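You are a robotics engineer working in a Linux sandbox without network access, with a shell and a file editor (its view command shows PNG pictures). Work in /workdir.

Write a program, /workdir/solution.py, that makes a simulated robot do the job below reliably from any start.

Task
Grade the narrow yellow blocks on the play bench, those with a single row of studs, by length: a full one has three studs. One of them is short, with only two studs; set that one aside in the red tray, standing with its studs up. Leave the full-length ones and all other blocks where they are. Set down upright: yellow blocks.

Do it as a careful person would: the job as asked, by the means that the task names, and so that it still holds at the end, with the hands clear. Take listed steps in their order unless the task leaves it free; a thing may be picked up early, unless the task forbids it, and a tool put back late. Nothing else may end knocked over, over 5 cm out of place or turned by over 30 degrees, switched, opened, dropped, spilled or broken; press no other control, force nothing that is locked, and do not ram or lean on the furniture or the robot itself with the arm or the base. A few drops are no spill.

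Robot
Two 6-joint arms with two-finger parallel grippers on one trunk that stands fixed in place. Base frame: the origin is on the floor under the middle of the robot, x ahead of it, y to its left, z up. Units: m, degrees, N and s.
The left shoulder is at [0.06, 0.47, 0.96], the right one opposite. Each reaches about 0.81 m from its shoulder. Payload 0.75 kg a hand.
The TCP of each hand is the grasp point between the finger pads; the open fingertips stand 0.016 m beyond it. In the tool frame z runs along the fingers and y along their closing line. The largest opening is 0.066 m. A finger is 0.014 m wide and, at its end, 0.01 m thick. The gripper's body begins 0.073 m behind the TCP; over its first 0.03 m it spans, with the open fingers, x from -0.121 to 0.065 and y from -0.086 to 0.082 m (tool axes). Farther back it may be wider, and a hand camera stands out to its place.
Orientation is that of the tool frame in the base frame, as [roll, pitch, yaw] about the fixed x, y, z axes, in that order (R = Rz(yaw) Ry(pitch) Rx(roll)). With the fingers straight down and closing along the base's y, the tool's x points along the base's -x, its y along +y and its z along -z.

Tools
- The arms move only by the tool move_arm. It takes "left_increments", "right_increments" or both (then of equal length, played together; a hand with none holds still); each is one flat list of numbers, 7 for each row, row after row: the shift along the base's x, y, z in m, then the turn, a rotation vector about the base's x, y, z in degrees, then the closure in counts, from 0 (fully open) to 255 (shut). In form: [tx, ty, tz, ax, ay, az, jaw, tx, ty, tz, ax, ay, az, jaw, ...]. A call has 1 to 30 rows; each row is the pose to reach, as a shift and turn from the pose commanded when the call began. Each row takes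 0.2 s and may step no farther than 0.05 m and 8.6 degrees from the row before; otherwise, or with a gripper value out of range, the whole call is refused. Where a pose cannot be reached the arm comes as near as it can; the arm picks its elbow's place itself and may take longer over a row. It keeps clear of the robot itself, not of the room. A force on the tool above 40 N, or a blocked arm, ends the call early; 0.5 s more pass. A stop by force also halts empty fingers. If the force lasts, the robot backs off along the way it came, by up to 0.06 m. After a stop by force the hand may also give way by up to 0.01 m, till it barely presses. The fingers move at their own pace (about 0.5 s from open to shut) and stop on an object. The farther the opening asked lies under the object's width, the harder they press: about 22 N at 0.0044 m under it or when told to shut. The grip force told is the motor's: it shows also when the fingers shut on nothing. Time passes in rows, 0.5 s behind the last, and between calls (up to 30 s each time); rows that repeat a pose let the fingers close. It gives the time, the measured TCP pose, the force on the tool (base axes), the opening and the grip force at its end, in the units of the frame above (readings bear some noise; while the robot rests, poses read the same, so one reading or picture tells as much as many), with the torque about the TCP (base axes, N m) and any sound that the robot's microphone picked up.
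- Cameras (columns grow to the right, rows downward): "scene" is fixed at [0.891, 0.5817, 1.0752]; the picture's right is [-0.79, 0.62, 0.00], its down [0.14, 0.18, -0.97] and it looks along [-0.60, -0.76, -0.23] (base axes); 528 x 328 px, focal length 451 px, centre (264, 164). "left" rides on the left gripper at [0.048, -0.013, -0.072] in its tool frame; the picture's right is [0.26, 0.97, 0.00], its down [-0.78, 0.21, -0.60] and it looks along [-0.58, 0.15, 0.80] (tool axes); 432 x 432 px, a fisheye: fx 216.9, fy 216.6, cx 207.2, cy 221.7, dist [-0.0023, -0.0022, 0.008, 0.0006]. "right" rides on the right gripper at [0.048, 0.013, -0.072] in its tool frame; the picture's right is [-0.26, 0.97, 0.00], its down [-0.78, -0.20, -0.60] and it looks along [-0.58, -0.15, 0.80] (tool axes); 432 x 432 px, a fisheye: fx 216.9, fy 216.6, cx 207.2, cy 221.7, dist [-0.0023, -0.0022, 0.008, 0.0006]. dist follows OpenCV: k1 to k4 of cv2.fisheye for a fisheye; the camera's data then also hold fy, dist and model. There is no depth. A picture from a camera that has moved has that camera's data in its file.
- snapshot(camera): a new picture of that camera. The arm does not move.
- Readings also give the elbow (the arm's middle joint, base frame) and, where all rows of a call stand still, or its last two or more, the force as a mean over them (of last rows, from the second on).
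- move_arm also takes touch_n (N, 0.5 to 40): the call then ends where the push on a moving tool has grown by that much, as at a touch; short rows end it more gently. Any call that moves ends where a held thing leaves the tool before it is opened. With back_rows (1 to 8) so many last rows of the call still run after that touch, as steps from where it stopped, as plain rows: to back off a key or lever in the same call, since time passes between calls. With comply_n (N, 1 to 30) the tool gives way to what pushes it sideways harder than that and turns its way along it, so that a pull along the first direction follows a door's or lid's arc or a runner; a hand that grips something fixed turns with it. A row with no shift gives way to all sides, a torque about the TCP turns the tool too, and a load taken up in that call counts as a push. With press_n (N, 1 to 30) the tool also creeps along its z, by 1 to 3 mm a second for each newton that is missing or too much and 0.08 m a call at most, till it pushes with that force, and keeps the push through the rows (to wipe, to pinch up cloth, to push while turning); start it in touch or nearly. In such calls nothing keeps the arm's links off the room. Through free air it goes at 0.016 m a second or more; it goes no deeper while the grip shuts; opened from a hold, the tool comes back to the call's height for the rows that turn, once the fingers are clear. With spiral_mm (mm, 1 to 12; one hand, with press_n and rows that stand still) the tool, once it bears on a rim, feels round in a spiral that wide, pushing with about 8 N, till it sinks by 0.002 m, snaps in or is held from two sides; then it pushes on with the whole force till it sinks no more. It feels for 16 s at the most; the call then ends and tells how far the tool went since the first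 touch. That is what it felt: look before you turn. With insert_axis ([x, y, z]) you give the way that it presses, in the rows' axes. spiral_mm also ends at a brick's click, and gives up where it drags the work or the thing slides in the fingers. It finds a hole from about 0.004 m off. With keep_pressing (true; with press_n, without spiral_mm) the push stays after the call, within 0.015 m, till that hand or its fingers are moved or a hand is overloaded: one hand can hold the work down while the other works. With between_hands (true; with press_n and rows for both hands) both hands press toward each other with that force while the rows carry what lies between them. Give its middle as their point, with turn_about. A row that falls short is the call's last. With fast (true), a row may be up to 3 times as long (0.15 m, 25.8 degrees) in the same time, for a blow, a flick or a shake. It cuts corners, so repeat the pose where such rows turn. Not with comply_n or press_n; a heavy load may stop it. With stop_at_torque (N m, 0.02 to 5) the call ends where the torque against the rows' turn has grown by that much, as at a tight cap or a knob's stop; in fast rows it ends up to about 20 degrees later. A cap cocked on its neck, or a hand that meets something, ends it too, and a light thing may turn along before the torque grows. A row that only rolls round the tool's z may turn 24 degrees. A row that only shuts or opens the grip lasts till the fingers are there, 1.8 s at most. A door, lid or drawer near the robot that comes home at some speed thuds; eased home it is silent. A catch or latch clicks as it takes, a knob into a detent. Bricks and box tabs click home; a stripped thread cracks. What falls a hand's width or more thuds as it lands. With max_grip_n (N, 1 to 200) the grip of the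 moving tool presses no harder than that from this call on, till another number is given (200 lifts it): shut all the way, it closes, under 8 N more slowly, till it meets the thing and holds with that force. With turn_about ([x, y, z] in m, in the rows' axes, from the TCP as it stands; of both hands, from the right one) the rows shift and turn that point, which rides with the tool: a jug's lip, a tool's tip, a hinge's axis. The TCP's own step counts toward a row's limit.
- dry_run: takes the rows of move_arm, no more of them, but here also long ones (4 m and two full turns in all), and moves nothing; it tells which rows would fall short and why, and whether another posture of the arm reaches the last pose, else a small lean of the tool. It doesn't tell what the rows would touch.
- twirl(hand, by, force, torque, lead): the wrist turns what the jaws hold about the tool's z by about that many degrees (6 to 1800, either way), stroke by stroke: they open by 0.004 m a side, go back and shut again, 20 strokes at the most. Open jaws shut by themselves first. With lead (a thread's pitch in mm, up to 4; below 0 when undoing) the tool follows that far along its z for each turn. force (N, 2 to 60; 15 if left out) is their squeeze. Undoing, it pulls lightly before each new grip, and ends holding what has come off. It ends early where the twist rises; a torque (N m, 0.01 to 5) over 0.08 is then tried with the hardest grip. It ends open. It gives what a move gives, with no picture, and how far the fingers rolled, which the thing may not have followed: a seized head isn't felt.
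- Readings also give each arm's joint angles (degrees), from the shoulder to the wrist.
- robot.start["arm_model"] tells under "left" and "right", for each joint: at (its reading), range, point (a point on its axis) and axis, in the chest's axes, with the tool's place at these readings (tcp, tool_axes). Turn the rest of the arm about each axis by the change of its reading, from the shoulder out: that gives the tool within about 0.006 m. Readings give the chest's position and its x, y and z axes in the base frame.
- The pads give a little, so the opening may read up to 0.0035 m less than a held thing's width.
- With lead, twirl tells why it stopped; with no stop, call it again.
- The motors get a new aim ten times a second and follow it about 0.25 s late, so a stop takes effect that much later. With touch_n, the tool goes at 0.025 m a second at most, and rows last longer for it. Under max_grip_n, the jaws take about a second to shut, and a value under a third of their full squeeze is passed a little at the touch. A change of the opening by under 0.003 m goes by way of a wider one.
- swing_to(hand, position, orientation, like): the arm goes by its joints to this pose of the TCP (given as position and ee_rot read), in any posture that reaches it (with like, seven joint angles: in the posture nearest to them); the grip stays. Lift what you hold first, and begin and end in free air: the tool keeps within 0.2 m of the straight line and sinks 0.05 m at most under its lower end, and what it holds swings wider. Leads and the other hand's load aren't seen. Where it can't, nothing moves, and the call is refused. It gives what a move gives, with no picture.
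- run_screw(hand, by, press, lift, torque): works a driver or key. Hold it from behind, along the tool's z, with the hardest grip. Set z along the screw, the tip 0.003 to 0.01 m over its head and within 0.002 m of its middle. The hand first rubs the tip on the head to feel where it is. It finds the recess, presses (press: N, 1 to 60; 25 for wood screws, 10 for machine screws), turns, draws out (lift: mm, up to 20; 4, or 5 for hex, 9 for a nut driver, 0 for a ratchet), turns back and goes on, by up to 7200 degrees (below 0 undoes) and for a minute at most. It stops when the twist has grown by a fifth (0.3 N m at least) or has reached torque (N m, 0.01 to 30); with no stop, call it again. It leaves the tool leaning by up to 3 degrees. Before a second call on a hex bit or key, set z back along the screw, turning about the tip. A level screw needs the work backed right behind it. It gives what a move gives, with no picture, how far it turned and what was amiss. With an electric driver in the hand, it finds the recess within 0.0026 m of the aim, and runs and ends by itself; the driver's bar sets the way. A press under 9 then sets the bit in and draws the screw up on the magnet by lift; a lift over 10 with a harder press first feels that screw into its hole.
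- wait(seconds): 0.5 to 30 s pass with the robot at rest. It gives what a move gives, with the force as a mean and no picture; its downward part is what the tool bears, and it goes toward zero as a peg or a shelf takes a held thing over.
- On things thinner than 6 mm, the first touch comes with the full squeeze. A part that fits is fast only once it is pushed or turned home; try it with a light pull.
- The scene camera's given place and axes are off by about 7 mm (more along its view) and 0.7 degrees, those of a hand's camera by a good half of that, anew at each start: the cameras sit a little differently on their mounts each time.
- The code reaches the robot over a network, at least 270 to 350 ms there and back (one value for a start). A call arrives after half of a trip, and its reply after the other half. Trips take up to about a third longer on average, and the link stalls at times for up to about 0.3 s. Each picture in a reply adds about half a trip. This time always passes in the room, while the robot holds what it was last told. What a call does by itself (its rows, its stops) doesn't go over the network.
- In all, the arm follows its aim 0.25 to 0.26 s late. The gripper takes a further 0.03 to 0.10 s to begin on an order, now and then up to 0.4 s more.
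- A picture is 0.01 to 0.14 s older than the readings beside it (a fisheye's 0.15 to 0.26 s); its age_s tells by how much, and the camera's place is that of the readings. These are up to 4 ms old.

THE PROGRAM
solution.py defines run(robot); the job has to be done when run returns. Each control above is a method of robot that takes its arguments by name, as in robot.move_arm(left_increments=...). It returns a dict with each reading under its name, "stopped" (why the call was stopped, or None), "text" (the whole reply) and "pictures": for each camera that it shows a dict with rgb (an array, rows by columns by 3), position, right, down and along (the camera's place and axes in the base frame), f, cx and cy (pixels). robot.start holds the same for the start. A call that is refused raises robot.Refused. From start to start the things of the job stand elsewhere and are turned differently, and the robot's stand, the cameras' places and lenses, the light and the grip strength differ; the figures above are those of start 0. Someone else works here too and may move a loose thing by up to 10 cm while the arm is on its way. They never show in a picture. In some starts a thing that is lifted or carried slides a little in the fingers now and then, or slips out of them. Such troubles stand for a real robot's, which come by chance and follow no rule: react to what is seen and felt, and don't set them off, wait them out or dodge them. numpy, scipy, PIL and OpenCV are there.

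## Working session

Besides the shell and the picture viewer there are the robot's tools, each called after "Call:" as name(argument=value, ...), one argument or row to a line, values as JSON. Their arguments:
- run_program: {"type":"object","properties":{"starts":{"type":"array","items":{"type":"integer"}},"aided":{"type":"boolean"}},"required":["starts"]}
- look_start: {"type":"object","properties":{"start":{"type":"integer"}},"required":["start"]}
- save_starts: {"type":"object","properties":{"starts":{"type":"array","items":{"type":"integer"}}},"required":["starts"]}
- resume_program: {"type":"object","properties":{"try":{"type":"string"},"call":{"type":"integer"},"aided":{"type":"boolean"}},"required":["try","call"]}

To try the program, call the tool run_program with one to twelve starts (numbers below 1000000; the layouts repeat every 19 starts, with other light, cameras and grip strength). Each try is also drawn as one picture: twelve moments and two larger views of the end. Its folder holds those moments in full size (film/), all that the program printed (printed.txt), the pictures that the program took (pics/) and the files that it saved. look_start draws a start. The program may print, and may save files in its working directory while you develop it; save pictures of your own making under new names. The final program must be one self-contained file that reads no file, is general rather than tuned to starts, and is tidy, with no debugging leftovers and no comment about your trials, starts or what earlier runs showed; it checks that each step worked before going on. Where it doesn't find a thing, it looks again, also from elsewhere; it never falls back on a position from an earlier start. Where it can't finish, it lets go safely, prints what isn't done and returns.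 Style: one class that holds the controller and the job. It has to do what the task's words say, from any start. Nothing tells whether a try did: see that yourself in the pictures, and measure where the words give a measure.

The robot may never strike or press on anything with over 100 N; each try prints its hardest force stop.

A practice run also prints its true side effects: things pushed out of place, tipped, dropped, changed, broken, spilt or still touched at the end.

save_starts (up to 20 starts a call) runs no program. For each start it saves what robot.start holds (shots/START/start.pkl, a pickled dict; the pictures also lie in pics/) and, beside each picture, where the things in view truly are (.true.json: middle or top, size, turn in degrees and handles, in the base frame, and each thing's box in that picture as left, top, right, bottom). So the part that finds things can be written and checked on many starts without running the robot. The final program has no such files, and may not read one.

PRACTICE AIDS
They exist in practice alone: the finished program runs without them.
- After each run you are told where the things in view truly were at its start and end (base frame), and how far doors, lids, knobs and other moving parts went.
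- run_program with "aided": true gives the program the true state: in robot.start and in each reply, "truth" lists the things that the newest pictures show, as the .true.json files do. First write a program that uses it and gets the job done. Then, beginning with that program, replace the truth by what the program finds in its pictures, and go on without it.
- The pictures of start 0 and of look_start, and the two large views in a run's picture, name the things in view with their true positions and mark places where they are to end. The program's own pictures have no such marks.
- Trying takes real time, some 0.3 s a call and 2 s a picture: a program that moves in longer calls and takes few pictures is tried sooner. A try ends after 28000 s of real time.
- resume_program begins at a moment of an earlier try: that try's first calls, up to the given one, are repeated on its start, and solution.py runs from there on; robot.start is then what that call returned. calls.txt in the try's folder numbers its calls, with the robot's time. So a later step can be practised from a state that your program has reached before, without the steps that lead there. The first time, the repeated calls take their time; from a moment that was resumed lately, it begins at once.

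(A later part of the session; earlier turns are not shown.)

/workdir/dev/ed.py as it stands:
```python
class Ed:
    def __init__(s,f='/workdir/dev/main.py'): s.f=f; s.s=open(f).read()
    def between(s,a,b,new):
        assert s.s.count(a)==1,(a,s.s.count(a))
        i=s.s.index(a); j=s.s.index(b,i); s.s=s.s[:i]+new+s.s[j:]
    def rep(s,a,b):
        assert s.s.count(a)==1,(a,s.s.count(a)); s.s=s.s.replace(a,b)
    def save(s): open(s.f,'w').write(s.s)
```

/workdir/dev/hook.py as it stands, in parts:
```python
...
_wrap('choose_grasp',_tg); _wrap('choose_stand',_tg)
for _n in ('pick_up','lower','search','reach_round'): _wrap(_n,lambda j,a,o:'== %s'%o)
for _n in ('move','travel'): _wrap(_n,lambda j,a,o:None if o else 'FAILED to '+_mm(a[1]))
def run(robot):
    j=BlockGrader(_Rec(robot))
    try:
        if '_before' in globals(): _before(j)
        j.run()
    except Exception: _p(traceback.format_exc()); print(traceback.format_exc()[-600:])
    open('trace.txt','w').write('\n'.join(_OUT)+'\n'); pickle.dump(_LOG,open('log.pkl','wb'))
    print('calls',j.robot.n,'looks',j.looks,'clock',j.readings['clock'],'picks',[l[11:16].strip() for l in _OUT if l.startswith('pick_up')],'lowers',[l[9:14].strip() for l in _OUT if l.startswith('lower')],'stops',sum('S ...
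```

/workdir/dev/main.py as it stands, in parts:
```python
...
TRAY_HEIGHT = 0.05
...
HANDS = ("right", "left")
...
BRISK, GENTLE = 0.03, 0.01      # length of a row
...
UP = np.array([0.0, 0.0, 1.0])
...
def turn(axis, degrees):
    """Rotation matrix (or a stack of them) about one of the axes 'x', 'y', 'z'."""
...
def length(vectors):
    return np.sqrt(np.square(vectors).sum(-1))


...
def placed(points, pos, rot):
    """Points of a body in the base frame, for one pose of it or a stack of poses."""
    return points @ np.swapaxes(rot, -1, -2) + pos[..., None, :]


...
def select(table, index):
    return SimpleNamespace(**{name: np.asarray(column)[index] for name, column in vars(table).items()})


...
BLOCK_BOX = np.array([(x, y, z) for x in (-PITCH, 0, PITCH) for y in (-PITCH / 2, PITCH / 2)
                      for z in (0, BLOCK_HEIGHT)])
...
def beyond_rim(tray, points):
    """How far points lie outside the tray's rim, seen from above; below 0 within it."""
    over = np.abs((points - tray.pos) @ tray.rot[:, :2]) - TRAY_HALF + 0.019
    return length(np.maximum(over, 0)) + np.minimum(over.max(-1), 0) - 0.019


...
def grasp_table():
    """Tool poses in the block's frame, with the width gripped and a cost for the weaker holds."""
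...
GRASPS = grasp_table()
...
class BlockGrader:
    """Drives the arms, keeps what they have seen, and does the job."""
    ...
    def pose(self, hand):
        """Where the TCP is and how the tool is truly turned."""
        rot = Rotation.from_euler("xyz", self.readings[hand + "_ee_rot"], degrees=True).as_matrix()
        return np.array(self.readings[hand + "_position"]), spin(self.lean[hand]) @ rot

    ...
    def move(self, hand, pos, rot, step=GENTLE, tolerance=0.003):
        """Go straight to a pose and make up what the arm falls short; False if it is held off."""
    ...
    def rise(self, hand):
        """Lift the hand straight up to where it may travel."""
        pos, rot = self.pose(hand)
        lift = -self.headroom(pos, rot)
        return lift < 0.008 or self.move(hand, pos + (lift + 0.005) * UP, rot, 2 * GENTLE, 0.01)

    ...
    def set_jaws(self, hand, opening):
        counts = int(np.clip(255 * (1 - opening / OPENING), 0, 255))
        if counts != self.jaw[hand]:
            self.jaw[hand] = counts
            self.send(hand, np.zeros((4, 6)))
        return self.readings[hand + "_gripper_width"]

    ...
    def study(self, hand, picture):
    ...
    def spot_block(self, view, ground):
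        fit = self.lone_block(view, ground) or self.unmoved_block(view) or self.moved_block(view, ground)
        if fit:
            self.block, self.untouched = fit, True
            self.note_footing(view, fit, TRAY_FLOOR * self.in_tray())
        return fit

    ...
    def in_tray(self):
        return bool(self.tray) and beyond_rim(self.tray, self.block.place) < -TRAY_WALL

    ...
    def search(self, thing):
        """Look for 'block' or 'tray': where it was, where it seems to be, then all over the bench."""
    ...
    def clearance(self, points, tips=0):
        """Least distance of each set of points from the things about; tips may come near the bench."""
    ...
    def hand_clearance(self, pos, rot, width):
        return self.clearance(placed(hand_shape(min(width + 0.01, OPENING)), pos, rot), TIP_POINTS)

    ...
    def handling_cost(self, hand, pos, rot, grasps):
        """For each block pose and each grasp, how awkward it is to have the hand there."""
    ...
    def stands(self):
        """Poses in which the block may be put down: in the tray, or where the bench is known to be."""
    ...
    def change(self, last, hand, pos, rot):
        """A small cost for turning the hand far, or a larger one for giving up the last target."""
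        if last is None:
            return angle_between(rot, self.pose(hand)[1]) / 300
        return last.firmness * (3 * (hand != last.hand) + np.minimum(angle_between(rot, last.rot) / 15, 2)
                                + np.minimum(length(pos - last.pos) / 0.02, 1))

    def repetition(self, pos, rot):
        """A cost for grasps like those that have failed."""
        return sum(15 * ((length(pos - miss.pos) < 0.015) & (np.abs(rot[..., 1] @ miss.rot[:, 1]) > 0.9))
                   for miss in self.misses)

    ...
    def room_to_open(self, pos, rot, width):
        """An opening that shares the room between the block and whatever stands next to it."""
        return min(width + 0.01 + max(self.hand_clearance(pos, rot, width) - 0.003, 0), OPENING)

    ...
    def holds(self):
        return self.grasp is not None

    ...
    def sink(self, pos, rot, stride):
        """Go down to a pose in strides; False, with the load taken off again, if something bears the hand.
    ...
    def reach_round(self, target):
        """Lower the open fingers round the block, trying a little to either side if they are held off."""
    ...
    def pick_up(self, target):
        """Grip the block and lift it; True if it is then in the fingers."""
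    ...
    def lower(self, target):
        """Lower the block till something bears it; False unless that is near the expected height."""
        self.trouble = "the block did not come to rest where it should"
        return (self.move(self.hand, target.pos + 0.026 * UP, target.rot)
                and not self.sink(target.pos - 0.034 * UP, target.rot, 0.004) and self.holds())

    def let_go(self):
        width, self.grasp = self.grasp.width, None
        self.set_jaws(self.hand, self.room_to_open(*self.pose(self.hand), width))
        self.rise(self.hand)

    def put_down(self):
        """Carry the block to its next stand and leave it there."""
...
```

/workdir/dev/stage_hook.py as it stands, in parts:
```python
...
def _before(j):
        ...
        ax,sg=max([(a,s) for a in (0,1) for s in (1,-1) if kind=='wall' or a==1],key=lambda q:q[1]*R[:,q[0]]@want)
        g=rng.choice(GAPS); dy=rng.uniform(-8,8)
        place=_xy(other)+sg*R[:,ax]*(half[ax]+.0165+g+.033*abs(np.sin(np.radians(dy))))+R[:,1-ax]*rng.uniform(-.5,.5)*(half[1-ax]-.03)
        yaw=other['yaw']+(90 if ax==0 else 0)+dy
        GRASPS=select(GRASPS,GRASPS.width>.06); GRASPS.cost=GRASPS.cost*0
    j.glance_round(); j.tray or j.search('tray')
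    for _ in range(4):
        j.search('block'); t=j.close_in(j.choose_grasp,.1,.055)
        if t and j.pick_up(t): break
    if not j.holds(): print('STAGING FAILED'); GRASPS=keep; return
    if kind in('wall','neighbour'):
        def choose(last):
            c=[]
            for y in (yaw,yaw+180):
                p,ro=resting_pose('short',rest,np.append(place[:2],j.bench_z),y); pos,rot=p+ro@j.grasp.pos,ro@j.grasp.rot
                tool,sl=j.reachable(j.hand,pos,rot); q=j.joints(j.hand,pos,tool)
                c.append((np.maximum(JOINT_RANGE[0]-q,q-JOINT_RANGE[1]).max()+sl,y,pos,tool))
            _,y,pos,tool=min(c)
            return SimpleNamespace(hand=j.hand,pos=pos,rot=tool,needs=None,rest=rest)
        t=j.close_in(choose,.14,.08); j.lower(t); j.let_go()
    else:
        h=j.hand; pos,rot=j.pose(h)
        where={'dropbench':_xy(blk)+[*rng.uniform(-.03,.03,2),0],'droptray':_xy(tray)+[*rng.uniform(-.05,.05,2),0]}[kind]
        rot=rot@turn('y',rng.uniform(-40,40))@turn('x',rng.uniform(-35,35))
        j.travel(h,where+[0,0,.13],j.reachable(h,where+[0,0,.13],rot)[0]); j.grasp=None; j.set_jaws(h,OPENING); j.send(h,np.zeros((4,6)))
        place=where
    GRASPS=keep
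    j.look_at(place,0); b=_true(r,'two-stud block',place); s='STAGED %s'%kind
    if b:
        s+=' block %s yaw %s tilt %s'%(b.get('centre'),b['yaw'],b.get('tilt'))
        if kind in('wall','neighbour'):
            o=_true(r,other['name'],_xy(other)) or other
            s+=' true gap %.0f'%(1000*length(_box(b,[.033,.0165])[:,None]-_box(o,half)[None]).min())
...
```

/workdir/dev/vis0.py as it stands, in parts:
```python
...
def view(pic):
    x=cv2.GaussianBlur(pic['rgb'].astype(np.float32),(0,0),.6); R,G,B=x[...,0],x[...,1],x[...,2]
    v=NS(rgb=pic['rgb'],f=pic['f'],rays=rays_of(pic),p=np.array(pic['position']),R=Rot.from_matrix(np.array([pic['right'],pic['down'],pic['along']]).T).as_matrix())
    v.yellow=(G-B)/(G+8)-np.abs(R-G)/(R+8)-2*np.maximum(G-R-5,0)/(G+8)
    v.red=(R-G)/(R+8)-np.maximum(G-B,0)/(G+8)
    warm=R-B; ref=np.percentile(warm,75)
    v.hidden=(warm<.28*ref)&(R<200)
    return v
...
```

```bash
cd /workdir; export OMP_NUM_THREADS=1; cat > dev/e6.py <<'E'
import sys; sys.path.insert(0,'/workdir/dev')
from ed import Ed
e=Ed()
e.rep('''        block = None if self.grasp else self.spot_block(view, ~(things | view.mask["hidden"]))
''','''        if self.behind_tray(view):
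            view.mask["hidden"] |= view.mask["red"]
        block = None if self.grasp else self.spot_block(view, ~(things | view.mask["hidden"]))
''')
e.rep('''    def note_footing(self''','''    def behind_tray(self, view):
        """Whether the tray's wall may hide the foot of the block from the camera."""
        if not (self.tray and self.block) or self.in_tray():
            return False
        sight = view.position - self.block.place
        foot, at_rim = beyond_rim(self.tray, self.block.place + np.outer([0, TRAY_HEIGHT / sight[2]], sight))
        return at_rim < min(foot, 0.03)

    def note_footing(self''')
e.rep('''(np.abs(rot[..., 1] @ miss.rot[:, 1]) > 0.9))''','''(rot[..., 1] @ miss.rot[:, 1] > 0.9))''')
e.rep('''        """A cost for grasps like those that have failed."""''','''        """A cost for tool poses like those that have led nowhere."""''')
e.rep('''# tool poses at which a grasp has failed''','''# targets that have led nowhere''')
e.rep('''                if not self.search(target.needs):
                    return None
                target = None
''','''                self.misses.append(target)
                if not self.search(target.needs):
                    return None
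                target = None
''')
e.rep('''                 + self.change(last, hand, pos, rot) + stands.total)''','''                 + self.change(last, hand, pos, rot) + self.repetition(pos, rot) + stands.total)''')
e.rep('''        self.untouched = False                              # the block since it was last made out
''','''        self.untouched = False                              # the block since it was last made out
        self.fallen = False                                 # the block since it was last set down
''')
e.rep('''            self.grasp, self.trouble = None, "the block slipped out of the fingers"''','''            self.grasp, self.fallen, self.trouble = None, True, "the block slipped out of the fingers"''')
e.rep('''        width, self.grasp = self.grasp.width, None
''','''        width, self.grasp, self.fallen = self.grasp.width, None, False
''')
e.rep('''        return self.untouched and self.block.rest''','''        return self.untouched and not self.fallen and self.block.rest''')
e.rep('''        firm = select(GRASPS, GRASPS.cost < 3)
        handling = np.array([self.handling_cost(hand, stands.pos, stands.rot, firm) for hand in HANDS])''','''        handling = np.array([self.handling_cost(hand, stands.pos, stands.rot, FIRM) for hand in HANDS])''')
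e.rep('.min(1) + firm.cost','.min(1) + FIRM.cost')
e.rep('GRASPS = grasp_table()\n','GRASPS = grasp_table()\nFIRM = select(GRASPS, GRASPS.cost < 3)\n')
e.rep('''    # ------------------------------------------------------------ handling
''','''    def choose_way_out(self, target):
        """A short shift over the bench that takes the block to where it can be gripped firmly, or None."""
        block, grasp = self.block, select(target.grasp, None)
        shifts = np.vstack([turn("z", np.arange(0, 360, 15))[..., 0] * far for far in (0.02, 0.03, 0.045, 0.06)])
        way = shifts[:, None] * np.linspace(0, 1, 9)[:, None] + WAY_OUT_LIFT * UP
        gaps = np.minimum(self.clearance(placed(BLOCK_BOX, block.pos + way, block.rot), len(BLOCK_BOX)),
                          self.hand_clearance(target.pos + way, target.rot, target.grasp.width))
        pos, rot = block.pos + shifts, np.tile(block.rot, (len(shifts), 1, 1))
        costs = (np.min([self.handling_cost(hand, pos, rot, FIRM) for hand in HANDS], axis=(0, 2))
                 + self.handling_cost(self.hand, pos, rot, grasp)[:, 0] + length(shifts) / 0.03)
        safe = (gaps.min(1) > min(gaps[0, 0] - 0.001, 0.008)) & (shifts[:, 0] > min(
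            np.min(self.on_bench, axis=0)[0] + 0.04 - block.place[0], -0.001))
        costs = np.where(safe, costs - 100 * gaps[:, 1:4].mean(1), np.inf)
        return shifts[costs.argmin()] if costs.min() < 12 else None

    # ------------------------------------------------------------ handling
''')
e.rep('BRISK, GENTLE','WAY_OUT_LIFT = 0.01\nBRISK, GENTLE') if False else None
e.rep('VIEW_HEIGHT = 0.15\n','VIEW_HEIGHT = 0.15\nWAY_OUT_LIFT = 0.01\n')
e.between('    def pick_up(self','    def lower(self','''    def grip(self, target):
        """Close the fingers on the block; True if they then hold something of the right width."""
        hand, opening = target.hand, self.room_to_open(target.pos, target.rot, target.grasp.width)
        self.set_jaws(hand, opening)
        self.trouble, self.untouched = "the fingers did not close on the block", False
        if self.reach_round(target) and -0.0045 < self.set_jaws(hand, 0.0) - target.grasp.width < 0.002:
            self.grasp, self.taken_from = target.grasp, target
        else:
            self.set_jaws(hand, opening)
            self.misses.append(target)
        return self.holds()

    def draw_out(self, shift):
        """Shift the gripped block just clear of the bench, and leave it there."""
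        pos, rot = self.pose(self.hand)
        for step in (WAY_OUT_LIFT * UP, WAY_OUT_LIFT * UP + shift):
            if self.holds():
                self.move(self.hand, pos + step, rot)
        if self.holds() and not self.sink(pos + shift - 0.02 * UP, rot, 0.004) and self.holds():
            self.let_go()

''')
e.rep('''            if target and self.pick_up(target):
                self.put_down()
                self.put_back()
''','''            if target:
                self.move_on(target)
''')
e.rep('''    def put_back(self):''','''    def move_on(self, target):
        """Take the block to its next stand; by a weak hold only as far as it takes to get a firm one."""
        shift = self.choose_way_out(target) if target.grasp.cost > 3 else None
        if not self.grip(target):
            return
        if shift is None:
            self.rise(self.hand)
            self.put_down()
        else:
            self.draw_out(shift)
        self.put_back()

    def put_back(self):''')
e.save()
E
python dev/e6.py
sed -i "s/('pick_up','lower','search','reach_round')/('grip','lower','search','reach_round','choose_way_out')/; s/\[l\[11:16\].strip() for l in _OUT if l.startswith('pick_up')\]/[l[8:13].strip() for l in _OUT if l.startswith('grip')]/" dev/hook.py
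sed -i "s/if t and j.pick_up(t): break/if t and j.grip(t): j.rise(j.hand); break/; s/t=j.close_in(choose,.14,.08); j.lower(t); j.let_go()/t=j.close_in(choose,.14,.08)\n        if t: j.lower(t); j.let_go()\n        else: kind='slipped'/; s/j.grasp=None; j.set_jaws(h,OPENING)/j.grasp=None; j.fallen=True; j.set_jaws(h,OPENING)/" dev/stage_hook.py
cat > dev/r1.py <<'E'
# replay the study of logged pictures with the present code
import sys,pickle,numpy as np
sys.path.insert(0,'/workdir/dev')
src=open('/workdir/dev/main.py').read()+open('/workdir/dev/hook.py').read(); G={}; exec(src,G); globals().update(G)
def load(entry):
    n,h,p,st,tr=entry
    j=BlockGrader(SimpleNamespace(start=st['readings'],truth=tr,n=n)); vars(j).update(copy.deepcopy(st)); return j
if __name__=='__main__' or True:
  if len(sys.argv)>2:
    L=pickle.load(open(f'/workdir/runs/{sys.argv[1]}/log.pkl','rb')); lo,hi=map(int,sys.argv[2].split('-'))
    for e in L:
        if lo<=e[0]<=hi:
            j=load(e); j.study(e[1],e[2])
    print('\n'.join(l for l in G['_OUT'] if not l.startswith(('spot_tray','add_hint'))))
E
grep -n RESTART -A0 runs/012_start1[58]/trace.txt; grep '^study' runs/012_start15/trace.txt | head -16 | cut -c1-12 | tr '\n' ' '; grep '^study' runs/012_start18/trace.txt | head -16 | cut -c1-12 | tr '\n' ' '
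```

```text
runs/012_start15/trace.txt:80:RESTART
--
runs/012_start18/trace.txt:77:RESTART
study #0 rig study #0 lef study #3 rig study #5 rig study #8 rig study #10 ri study #12 ri study #15 ri study #26 ri study #29 ri study #44 ri study #48 ri study #48 le study #50 ri study #52 ri study #54 ri study #0 rig study #0 lef study #3 rig study #5 rig study #8 rig study #10 ri study #12 ri study #14 ri study #25 ri study #28 ri study #44 ri study #49 ri study #49 le study #51 ri study #54 le study #57 ri 
```

```bash
cd /workdir; wc -l dev/main.py; sed -n 1,420p dev/main.py
```

```text
1140 dev/main.py
"""Set the short (two-stud) narrow yellow block upright in the red tray.

Things are found by fitting their outlines to the hand cameras' pictures. A small search over
grasps and resting places picks the hand, and adds stops on the bench where one arm cannot reach
both block and tray or where the block has to be stood up again. Lengths are in metres, angles in
degrees.
"""
from types import SimpleNamespace

import cv2
import numpy as np
from scipy.optimize import least_squares
from scipy.spatial.transform import Rotation

# The things. Every close look measures the bench's height anew, starting from BENCH_Z.
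BENCH_Z = 0.76
PITCH = 0.033                   # stud spacing, and the width of a narrow block
BODY_HEIGHT = 0.0385
BLOCK_HEIGHT = 0.058
STUD_WIDTH = 0.028
TRAY_HALF = np.array([0.095, 0.0775])
TRAY_HEIGHT = 0.05
TRAY_FLOOR = 0.004
TRAY_WALL = 0.012               # from the rim's outer edge in to the floor
CLUTTER_HEIGHT = 0.065
WORK_AREA = np.array([[0.2, -0.85], [0.95, 0.65]])
CELL = 0.0025
EDGE_SPILL = 0.3                # pixels by which a colour mask overshoots an edge

# The robot. Joints: azimuth, shoulder, elbow, forearm roll, wrist pitch, tool roll.
HANDS = ("right", "left")
SHOULDER = {"right": np.array([0.06, -0.47, 0.96]), "left": np.array([0.06, 0.47, 0.96])}
PARKED = {"right": np.array([0.28, -0.45, 1.06]), "left": np.array([0.28, 0.45, 1.06])}
UPPER_ARM, FOREARM, WRIST_TO_TCP = 0.3059, 0.3, 0.1997
STRETCH = 0.578                 # the wrist stays this near the shoulder
JOINT_RANGE = np.array([[-120, -60, 0, -110, 25, -160], [120, 77, 150, 110, 115, 160]])
JOINT_PLAY = np.array([0.08, 0.85, 0.4, 0.12, 0.15, 0.1])   # how far a joint trails its command
PLATFORM_X, PLATFORM_Z = 0.19, 0.845
OPENING = 0.066
TIP_POINTS = 24

# The moves.
TRAVEL_GAP = 0.03               # kept over everything while the hand travels
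VIEW_HEIGHT = 0.15
WAY_OUT_LIFT = 0.01
BRISK, GENTLE = 0.03, 0.01      # length of a row
SURVEY = [(x, y) for x in (0.42, 0.6) for y in (-0.15, 0.1, -0.4, 0.35)]
NEARBY = [(0.07, 0), (0.04, 0.07), (0.04, -0.07), (-0.04, 0.05), (-0.04, -0.05), (0.11, 0.05), (0.11, -0.05)]
REGRASP_COST, WORST_COST = 3.0, 200.0
MOST_ROUNDS, MOST_LOOKS = 14, 110

UP = np.array([0.0, 0.0, 1.0])
FINGERS_DOWN = np.diag([-1.0, 1.0, -1.0])


# ---------------------------------------------------------------- geometry

def turn(axis, degrees):
    """Rotation matrix (or a stack of them) about one of the axes 'x', 'y', 'z'."""
    angle = np.radians(degrees)
    i, j, k = np.roll([0, 1, 2], -"xyz".index(axis))
    matrix = np.zeros(np.shape(angle) + (3, 3))
    matrix[..., i, i] = 1.0
    matrix[..., j, j] = matrix[..., k, k] = np.cos(angle)
    matrix[..., k, j] = np.sin(angle)
    matrix[..., j, k] = -np.sin(angle)
    return matrix


def spin(vector):
    return Rotation.from_rotvec(vector, degrees=True).as_matrix()


def rotvec(matrix):
    return Rotation.from_matrix(matrix).as_rotvec(degrees=True)


def length(vectors):
    return np.sqrt(np.square(vectors).sum(-1))


def unit(vectors):
    return vectors / (length(vectors)[..., None] + 1e-12)


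def acos(cosine):
    return np.degrees(np.arccos(np.clip(cosine, -1, 1)))


def atan(y, x):
    return np.degrees(np.arctan2(y, x))


def corner(a, b, opposite):
    """Angle between the sides a and b of a triangle."""
    return acos((a * a + b * b - opposite * opposite) / (2 * a * b))


def angle_between(rot, other):
    return acos(((rot * other).sum((-1, -2)) - 1) / 2)


def placed(points, pos, rot):
    """Points of a body in the base frame, for one pose of it or a stack of poses."""
    return points @ np.swapaxes(rot, -1, -2) + pos[..., None, :]


def grid(xs, ys):
    return np.stack(np.meshgrid(xs, ys, indexing="ij"), axis=-1)


def records(rows, *names):
    """A table of rows as one array for each named column."""
    return SimpleNamespace(**{name: np.array(column) for name, column in zip(names, zip(*rows))})


def select(table, index):
    return SimpleNamespace(**{name: np.asarray(column)[index] for name, column in vars(table).items()})


# ---------------------------------------------------------------- shapes

def rounded_rectangle(half_x, half_y, radius, z, per_corner=5):
    quarter = np.repeat(np.arange(4), per_corner) * np.pi / 2
    angle = quarter + np.tile(np.linspace(0, np.pi / 2, per_corner), 4)
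    return np.column_stack([
        np.sign(np.cos(quarter + np.pi / 4)) * (half_x - radius) + radius * np.cos(angle),
        np.sign(np.sin(quarter + np.pi / 4)) * (half_y - radius) + radius * np.sin(angle),
        np.full(len(angle), z)])


def block_shape(along, across):
    """Convex parts of a block; origin in the middle of its base, x along it, z to the studs."""
    body = np.vstack([rounded_rectangle(along * PITCH / 2, across * PITCH / 2, 0.002, z, 2)
                      for z in (0.0, BODY_HEIGHT)])
    stud = np.vstack([rounded_rectangle(r, r, r - 0.002, z, 4) for r, z in
                      ((STUD_WIDTH / 2, BODY_HEIGHT), (STUD_WIDTH / 2, BLOCK_HEIGHT - 0.0025),
                       (0.012, BLOCK_HEIGHT))])
    return [body] + [stud + [(i - (along - 1) / 2) * PITCH, (j - (across - 1) / 2) * PITCH, 0.0]
                     for i in range(along) for j in range(across)]


SHAPES = {
    "short": block_shape(2, 1),
    "full": block_shape(3, 1),
    "square": block_shape(2, 2),
    "tray": [np.vstack([rounded_rectangle(*TRAY_HALF, 0.019, TRAY_HEIGHT - z) for z in (0, 0.005)]),
             np.vstack([rounded_rectangle(*TRAY_HALF - 0.004, 0.015, TRAY_HEIGHT),
                        rounded_rectangle(*TRAY_HALF - TRAY_WALL, 0.012, 0.0)])],
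    "fingertips": [np.array([(x, side * (OPENING / 2 + thick), z) for x, thick, z in (
        (0.008, 0, 0.013), (0.0168, 0, -0.027), (0.0168, 0.017, -0.027),
        (-0.001, 0, 0.013), (-0.0087, 0, -0.027), (-0.0087, 0.017, -0.027))]) for side in (-1, 1)],
}
CORNERS = {kind: np.vstack(parts) for kind, parts in SHAPES.items()}
BLOCK_BOX = np.array([(x, y, z) for x in (-PITCH, 0, PITCH) for y in (-PITCH / 2, PITCH / 2)
                      for z in (0, BLOCK_HEIGHT)])
RESTS = {"upright": np.eye(3), "on its side": turn("x", 90),
         "on end": turn("y", 90), "upside down": turn("x", 180)}
YELLOW_KINDS = [("short", rest) for rest in RESTS] + [
    ("full", "upright"), ("full", "on its side"), ("square", "upright")]


def resting_pose(kind, rest, place, yaw):
    """Pose of a thing that rests with the middle of its footprint at place."""
    corners = CORNERS[kind] @ RESTS[rest].T
    anchor = (corners.min(0) + corners.max(0)) / 2
    anchor[2] = corners[:, 2].min()
    heading = turn("z", yaw)
    return place - heading @ anchor, heading @ RESTS[rest]


def resting(kind, rest, place, yaw):
    pos, rot = resting_pose(kind, rest, place, yaw)
    return SimpleNamespace(kind=kind, rest=rest, place=place, yaw=yaw, pos=pos, rot=rot)


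def beyond_rim(tray, points):
    """How far points lie outside the tray's rim, seen from above; below 0 within it."""
    over = np.abs((points - tray.pos) @ tray.rot[:, :2]) - TRAY_HALF + 0.019
    return length(np.maximum(over, 0)) + np.minimum(over.max(-1), 0) - 0.019


def hand_shape(opening):
    """Points on the outside of the gripper in the tool frame; the first TIP_POINTS are its fingertips."""
    profile = np.array([(-0.048, 0.025, -0.042, 0.027), (-0.024, 0.018, -0.03, 0.02), (-0.012, 0.015, -0.023, 0.016),
                        (0.0, 0.012, -0.016, 0.013), (0.016, 0.007, -0.007, 0.01)]).T
    levels = [[np.interp(z, profile[0], column) for column in profile] for z in np.linspace(0.016, -0.048, 13)]
    return np.array(
        [(x, side * (opening / 2 + thick), z) for z, front, back, thick in levels
         for x in (front, (front + back) / 2, back) for side in (-1, 1)]
        + [(x, y, -0.073) for x in (-0.04, 0.04) for y in np.linspace(-0.086, 0.086, 5)]
        + [(x, y, z) for x, z in ((0.065, -0.066), (0.07, -0.1), (-0.08, -0.075), (-0.121, -0.078))
           for y in (-0.025, 0.025)]
        + [(x, y, -WRIST_TO_TCP) for x in (-0.04, 0.04) for y in (-0.04, 0.04)])


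def grasp_table():
    """Tool poses in the block's frame, with the width gripped and a cost for the weaker holds."""
    def across(tilts):
        return (turn("z", [0, 180])[:, None] @ turn("y", 180 + tilts)).reshape(-1, 3, 3)
    all_round, from_above = across(np.arange(0, 360, 7.5)), across(np.arange(-45, 46, 7.5))
    table = [((0, 0, 0.027), rot, PITCH, 0.0) for rot in all_round]
    table += [(BLOCK_HEIGHT / 2 * UP - np.copysign([PITCH / 2, 0.006, 0], rot[:, 2]), rot, BLOCK_HEIGHT, 2.0)
              for rot in turn("x", 90) @ all_round]
    # Where there is little room beside the block: near an end, higher up, or by the studs.
    for x, z, width, cost in ((0.018, 0.029, PITCH, 3), (0, 0.037, PITCH, 3), (0.018, 0.037, PITCH, 6),
                              (0.025, 0.029, PITCH, 8), (0, 0.044, PITCH, 8), (PITCH / 2, 0.059, STUD_WIDTH, 22)):
        table += [((end, 0, z), rot, width, cost) for rot in from_above for end in {x, -x}]
    table += [((0, 0, 0.059), rot, PITCH + STUD_WIDTH, 28) for rot in turn("z", 90) @ from_above]
    return records(table, "pos", "rot", "width", "cost")


GRASPS = grasp_table()
FIRM = select(GRASPS, GRASPS.cost < 3)


# ---------------------------------------------------------------- arm

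def arm_joints(hand, pos, rot):
    wrist = pos - WRIST_TO_TCP * rot[..., 2] - SHOULDER[hand]
    azimuth, slope = atan(wrist[..., 1], wrist[..., 0]), acos(unit(wrist)[..., 2])
    upper = slope - corner(UPPER_ARM, length(wrist), FOREARM)
    fore = slope + corner(FOREARM, length(wrist), UPPER_ARM)
    m = np.swapaxes(turn("z", azimuth) @ turn("y", fore), -1, -2) @ rot
    return np.stack([azimuth, upper, fore - upper, atan(m[..., 1, 2], m[..., 0, 2]),
                     acos(m[..., 2, 2]), atan(m[..., 2, 1], -m[..., 2, 0])], axis=-1)


def tool_pose(hand, joints):
    azimuth, shoulder, elbow, twist, pitch, roll = np.moveaxis(joints, -1, 0)
    upper = turn("z", azimuth) @ turn("y", shoulder)
    fore = upper @ turn("y", elbow)
    rot = fore @ turn("z", twist) @ turn("y", pitch) @ turn("z", roll)
    return SHOULDER[hand] + (UPPER_ARM * upper + FOREARM * fore + WRIST_TO_TCP * rot)[..., 2], rot


def within_reach(hand, pos, rot):
    """The tool's orientation, slanted outward as far as it takes to reach pos, and that slant."""
    outward = pos - SHOULDER[hand]
    slant = np.maximum(acos((unit(outward) * rot[..., 2]).sum(-1))
                       - corner(length(outward), WRIST_TO_TCP, STRETCH), 0)
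    return spin(unit(np.cross(rot[..., 2], outward)) * slant[..., None]) @ rot, slant


# ---------------------------------------------------------------- pictures

def grow(mask, radius):
    disc = cv2.getStructuringElement(cv2.MORPH_ELLIPSE, (2 * radius + 1, 2 * radius + 1))
    return cv2.dilate(mask.astype(np.uint8), disc) > 0


def mend(mask, radius):
    """A mask with its narrow gaps closed."""
    return ~grow(~grow(mask, radius), radius)


def trim(mask, radius):
    """A mask without its thin parts."""
    return ~mend(~mask, radius)


def lens_radius(picture, radians):
    """Distance from the picture's centre, in focal lengths, of a ray at this angle."""
    if picture.get("model") != "fisheye":
        return np.tan(np.minimum(radians, 1.5))
    return radians * (1 + sum(k * radians ** (2 * i + 2) for i, k in enumerate(picture["dist"])))


def colour_masks(rgb):
    """Masks of the colours that matter; yellow is judged against the bench's wood."""
    r, g, b = np.moveaxis(cv2.GaussianBlur(rgb.astype(np.float32), (0, 0), 0.6), 2, 0)
    warm, rich = (r - g) / (r + 8), (g - b) / (g + 8)
    overexposed = np.interp(r, [235, 252], [0, 0.15])
    yellow = rich - np.maximum(np.abs(warm), overexposed) - 2 * np.maximum(g - r - 5, 0) / (g + 8)
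    wood = (r - b > 40) & (warm > 0.05) & (warm < 0.3) & (yellow > 0) & (yellow < 0.4)
    wood_warm, wood_rich, wood_yellow = (np.median(np.append(level[wood], usual))
                                         for level, usual in ((warm, 0.2), (rich, 0.4), (yellow, 0.2)))
    cool = np.maximum(g, b) - r > 0.25 * np.maximum(g, b) + 12
    # Fingers, and blue or green things, may hide an outline: they count neither for nor against it.
    hidden = (r - b < 0.3 * np.percentile(r - b, 80)) & (r < 200) | cool
    hidden[[0, -1]] = hidden[:, [0, -1]] = True
    yellow = mend(trim((yellow > wood_yellow + 0.16) & ~hidden, 1), 1)
    red = mend((warm - np.maximum(rich, 0) > 0.1) & ~hidden, 2)
    yellow |= grow(yellow, 1) & grow(red, 2) & ~red
    # Yellow in the tray's red light is orange, and cannot be told from the room's floor.
    orange = trim((warm > wood_warm + 0.14) & (rich > wood_rich + 0.14) & ~yellow & ~red, 2)
    return {"yellow": yellow, "red": red, "orange": orange, "cool": cool, "hidden": hidden}


def make_view(picture, pivot, lean):
    """Rays and colour masks of a picture whose camera is truly turned by lean about pivot."""
    rows, columns = picture["rgb"].shape[:2]
    focal = np.array([picture["f"], picture.get("fy", picture["f"])])
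    centre = np.array([picture["cx"], picture["cy"]]) - 0.5
    plane = (np.dstack(np.meshgrid(np.arange(columns), np.arange(rows))) - centre) / focal
    angles = np.linspace(0, 1.5, 1500)
    angle = np.interp(length(plane), lens_radius(picture, angles), angles)
    rays = np.dstack([unit(plane) * np.sin(angle)[..., None], np.cos(angle)])
    axes = spin(lean) @ spin(rotvec(np.column_stack([picture[k] for k in ("right", "down", "along")])))
    return SimpleNamespace(
        picture=picture, focal=focal, centre=centre, rays=rays @ axes.T, axes=axes, pivot=pivot,
        position=pivot + spin(lean) @ (picture["position"] - pivot), mask=colour_masks(picture["rgb"]))


def sample(view, mask, points):
    """Whether these points appear on a mask of the picture."""
    local = unit((points - view.position) @ view.axes)
    radius = lens_radius(view.picture, np.arccos(np.clip(local[..., 2], 0, 1)))
    pixels = np.rint(unit(local[..., :2]) * radius[..., None] * view.focal + view.centre).astype(int)
    inside = (local[..., 2] > 0.1) & np.all((pixels >= 0) & (pixels < mask.shape[::-1]), axis=-1)
    pixels[~inside] = 0
    return inside & mask[pixels[..., 1], pixels[..., 0]]


def outline_distance(kind, offset, rot, rays):
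    """Signed angle (radians) from each ray to the outline of a thing at offset from the camera."""
    middle = unit(offset + rot @ CORNERS[kind].mean(0))
    across = unit(np.array([middle[2], 0.0, -middle[0]]))
    basis = np.column_stack([across, np.cross(middle, across), middle])
    distance = np.full(len(rays), np.inf)
    for part in SHAPES[kind]:
        corners = (part @ rot.T + offset) @ basis
        plane = corners[:, :2] / np.maximum(corners[:, 2:], 0.003)
        hull = cv2.convexHull(plane.astype(np.float32), returnPoints=False).ravel()
        (x0, y0), (x1, y1) = plane[hull - 0].T, plane[np.roll(hull, -1)].T
        normals = unit(np.column_stack([y1 - y0, x0 - x1, x1 * y0 - x0 * y1]))
        distance = np.minimum(distance, (normals @ basis.T @ rays.T).max(axis=0))
    return distance


def silhouette(view, kind, pos, rot):
    corners = unit(placed(CORNERS[kind], pos, rot) - view.position)
    middle = unit(corners.mean(0))
    inside = view.rays @ middle >= (corners @ middle).min()
    inside[inside] = outline_distance(kind, pos - view.position, rot, view.rays[inside]) < 0
    return inside


def blobs(mask, least):
    """The filled patches of a mask that have at least so many pixels, largest first."""
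    contours, _ = cv2.findContours(mask.astype(np.uint8), cv2.RETR_EXTERNAL, cv2.CHAIN_APPROX_NONE)
    return [cv2.drawContours(np.zeros(mask.shape, np.uint8), [c], -1, 1, -1) > 0
            for c in sorted(contours, key=cv2.contourArea, reverse=True) if cv2.contourArea(c) >= least]


def edge_rays(view, blob, usable):
    """Rays just inside and just outside a blob's edge, with their distances from it in pixels."""
    inside, outside = (cv2.distanceTransform(mask.astype(np.uint8), cv2.DIST_L2, 5) for mask in (blob, ~blob))
    depth = np.where(blob, 0.35 - inside, outside - 0.35) + EDGE_SPILL
    chosen = np.flatnonzero((np.abs(np.abs(depth) - 1.6) < 0.5) & usable)
    if len(chosen) < 30:
        return None
    chosen = np.random.default_rng(0).permutation(chosen)[:500]
    return SimpleNamespace(rays=view.rays.reshape(-1, 3)[chosen], depth=depth.ravel()[chosen])


def edge_patch(view, colour, blob):
    """A blob with the visible part of its edge; None if too little of that shows."""
    blocked = view.mask["hidden"] | view.mask[colour] | view.mask["yellow"]
    unknown = blocked | view.mask["orange"] if colour == "yellow" else blocked
    known = ~grow(unknown & ~blob, 1)
    edge = edge_rays(view, blob, ~grow(~known, 4))
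    return edge and SimpleNamespace(**vars(edge), size=np.sqrt(blob.sum()), blob=blob, known=known, open=~blocked)


def edge_errors(view, patch, kind, pos, rot, reach):
    """Residuals whose norm is about the outline's mean error in pixels; none counts beyond reach."""
    errors = outline_distance(kind, pos - view.position, rot, patch.rays) * view.focal[0] - patch.depth
    return errors / np.sqrt((1 + (errors / reach) ** 2) * len(errors))


def robust_fit(errors, count, reaches):
    """Least squares over parameters that are scaled to their expected spread, narrowing the reach."""
    scaled = np.zeros(count)
    for reach in reaches:
        result = least_squares(lambda x: np.append(errors(x, reach), x), scaled, ftol=1e-3, max_nfev=20)
        scaled = result.x
    return scaled, 2 * result.cost


def fit_mount(view, tool):
    """How far a hand's camera sits from its given place, in tool axes, judged by the open fingertips."""
    tips = unit(placed(np.array([part[0] for part in SHAPES["fingertips"]]), view.pivot, tool) - view.position)
    near = (view.rays @ tips.T).max(-1) > np.cos(0.16)
    edge = edge_rays(view, view.mask["hidden"] & ~view.mask["cool"], near & ~grow(view.mask["cool"], 3))
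    if not edge:
        return None

    def errors(scaled, reach):
        return 20 * edge_errors(view, edge, "fingertips", view.pivot - tool @ scaled * 0.005, tool, reach)
    scaled, cost = robust_fit(errors, 3, (10, 4, 1.5))
    return SimpleNamespace(shift=scaled * 0.005, cost=cost)


def fit_outline(view, patch, kind, rest, place, yaw, spread, reaches):
    """Place and yaw of a resting thing, with the further lean of the camera that they imply.

    spread says how far x, y, z, yaw and the two parts of the lean may be off. Of the fitted outline,
    'filled' is the share of its inside that has the colour, 'backed' the share that shows as an edge.
    """
    def shown(x):
        pos, rot = resting_pose(kind, rest, place + x[:3], yaw + x[3])
        back = turn("x", -x[4]) @ turn("y", -x[5])
        return view.pivot + back @ (pos - view.pivot), back @ rot

    scaled, cost = robust_fit(lambda scaled, reach: 8 * edge_errors(
        view, patch, kind, *shown(scaled * spread), reach), 6, reaches)
    x = scaled * spread
    drawn = silhouette(view, kind, *shown(x))
    both = (drawn & patch.blob & patch.known).sum()
    return SimpleNamespace(
        **vars(resting(kind, rest, place + x[:3], yaw + x[3])), shown=shown(x),
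        lean=np.append(x[4:], 0), cost=cost, size=np.sqrt(drawn.sum()), blob=patch.blob,
        overlap=both / max(((drawn | patch.blob) & patch.known).sum(), 1),
        filled=both / max((drawn & patch.known).sum(), 1), backed=border_share(grow(drawn, 3), patch.open))


def border_share(region, mask):
    """The share of a region's border that lies on a mask."""
    contours, _ = cv2.findContours(region.astype(np.uint8), cv2.RETR_EXTERNAL, cv2.CHAIN_APPROX_NONE)
```

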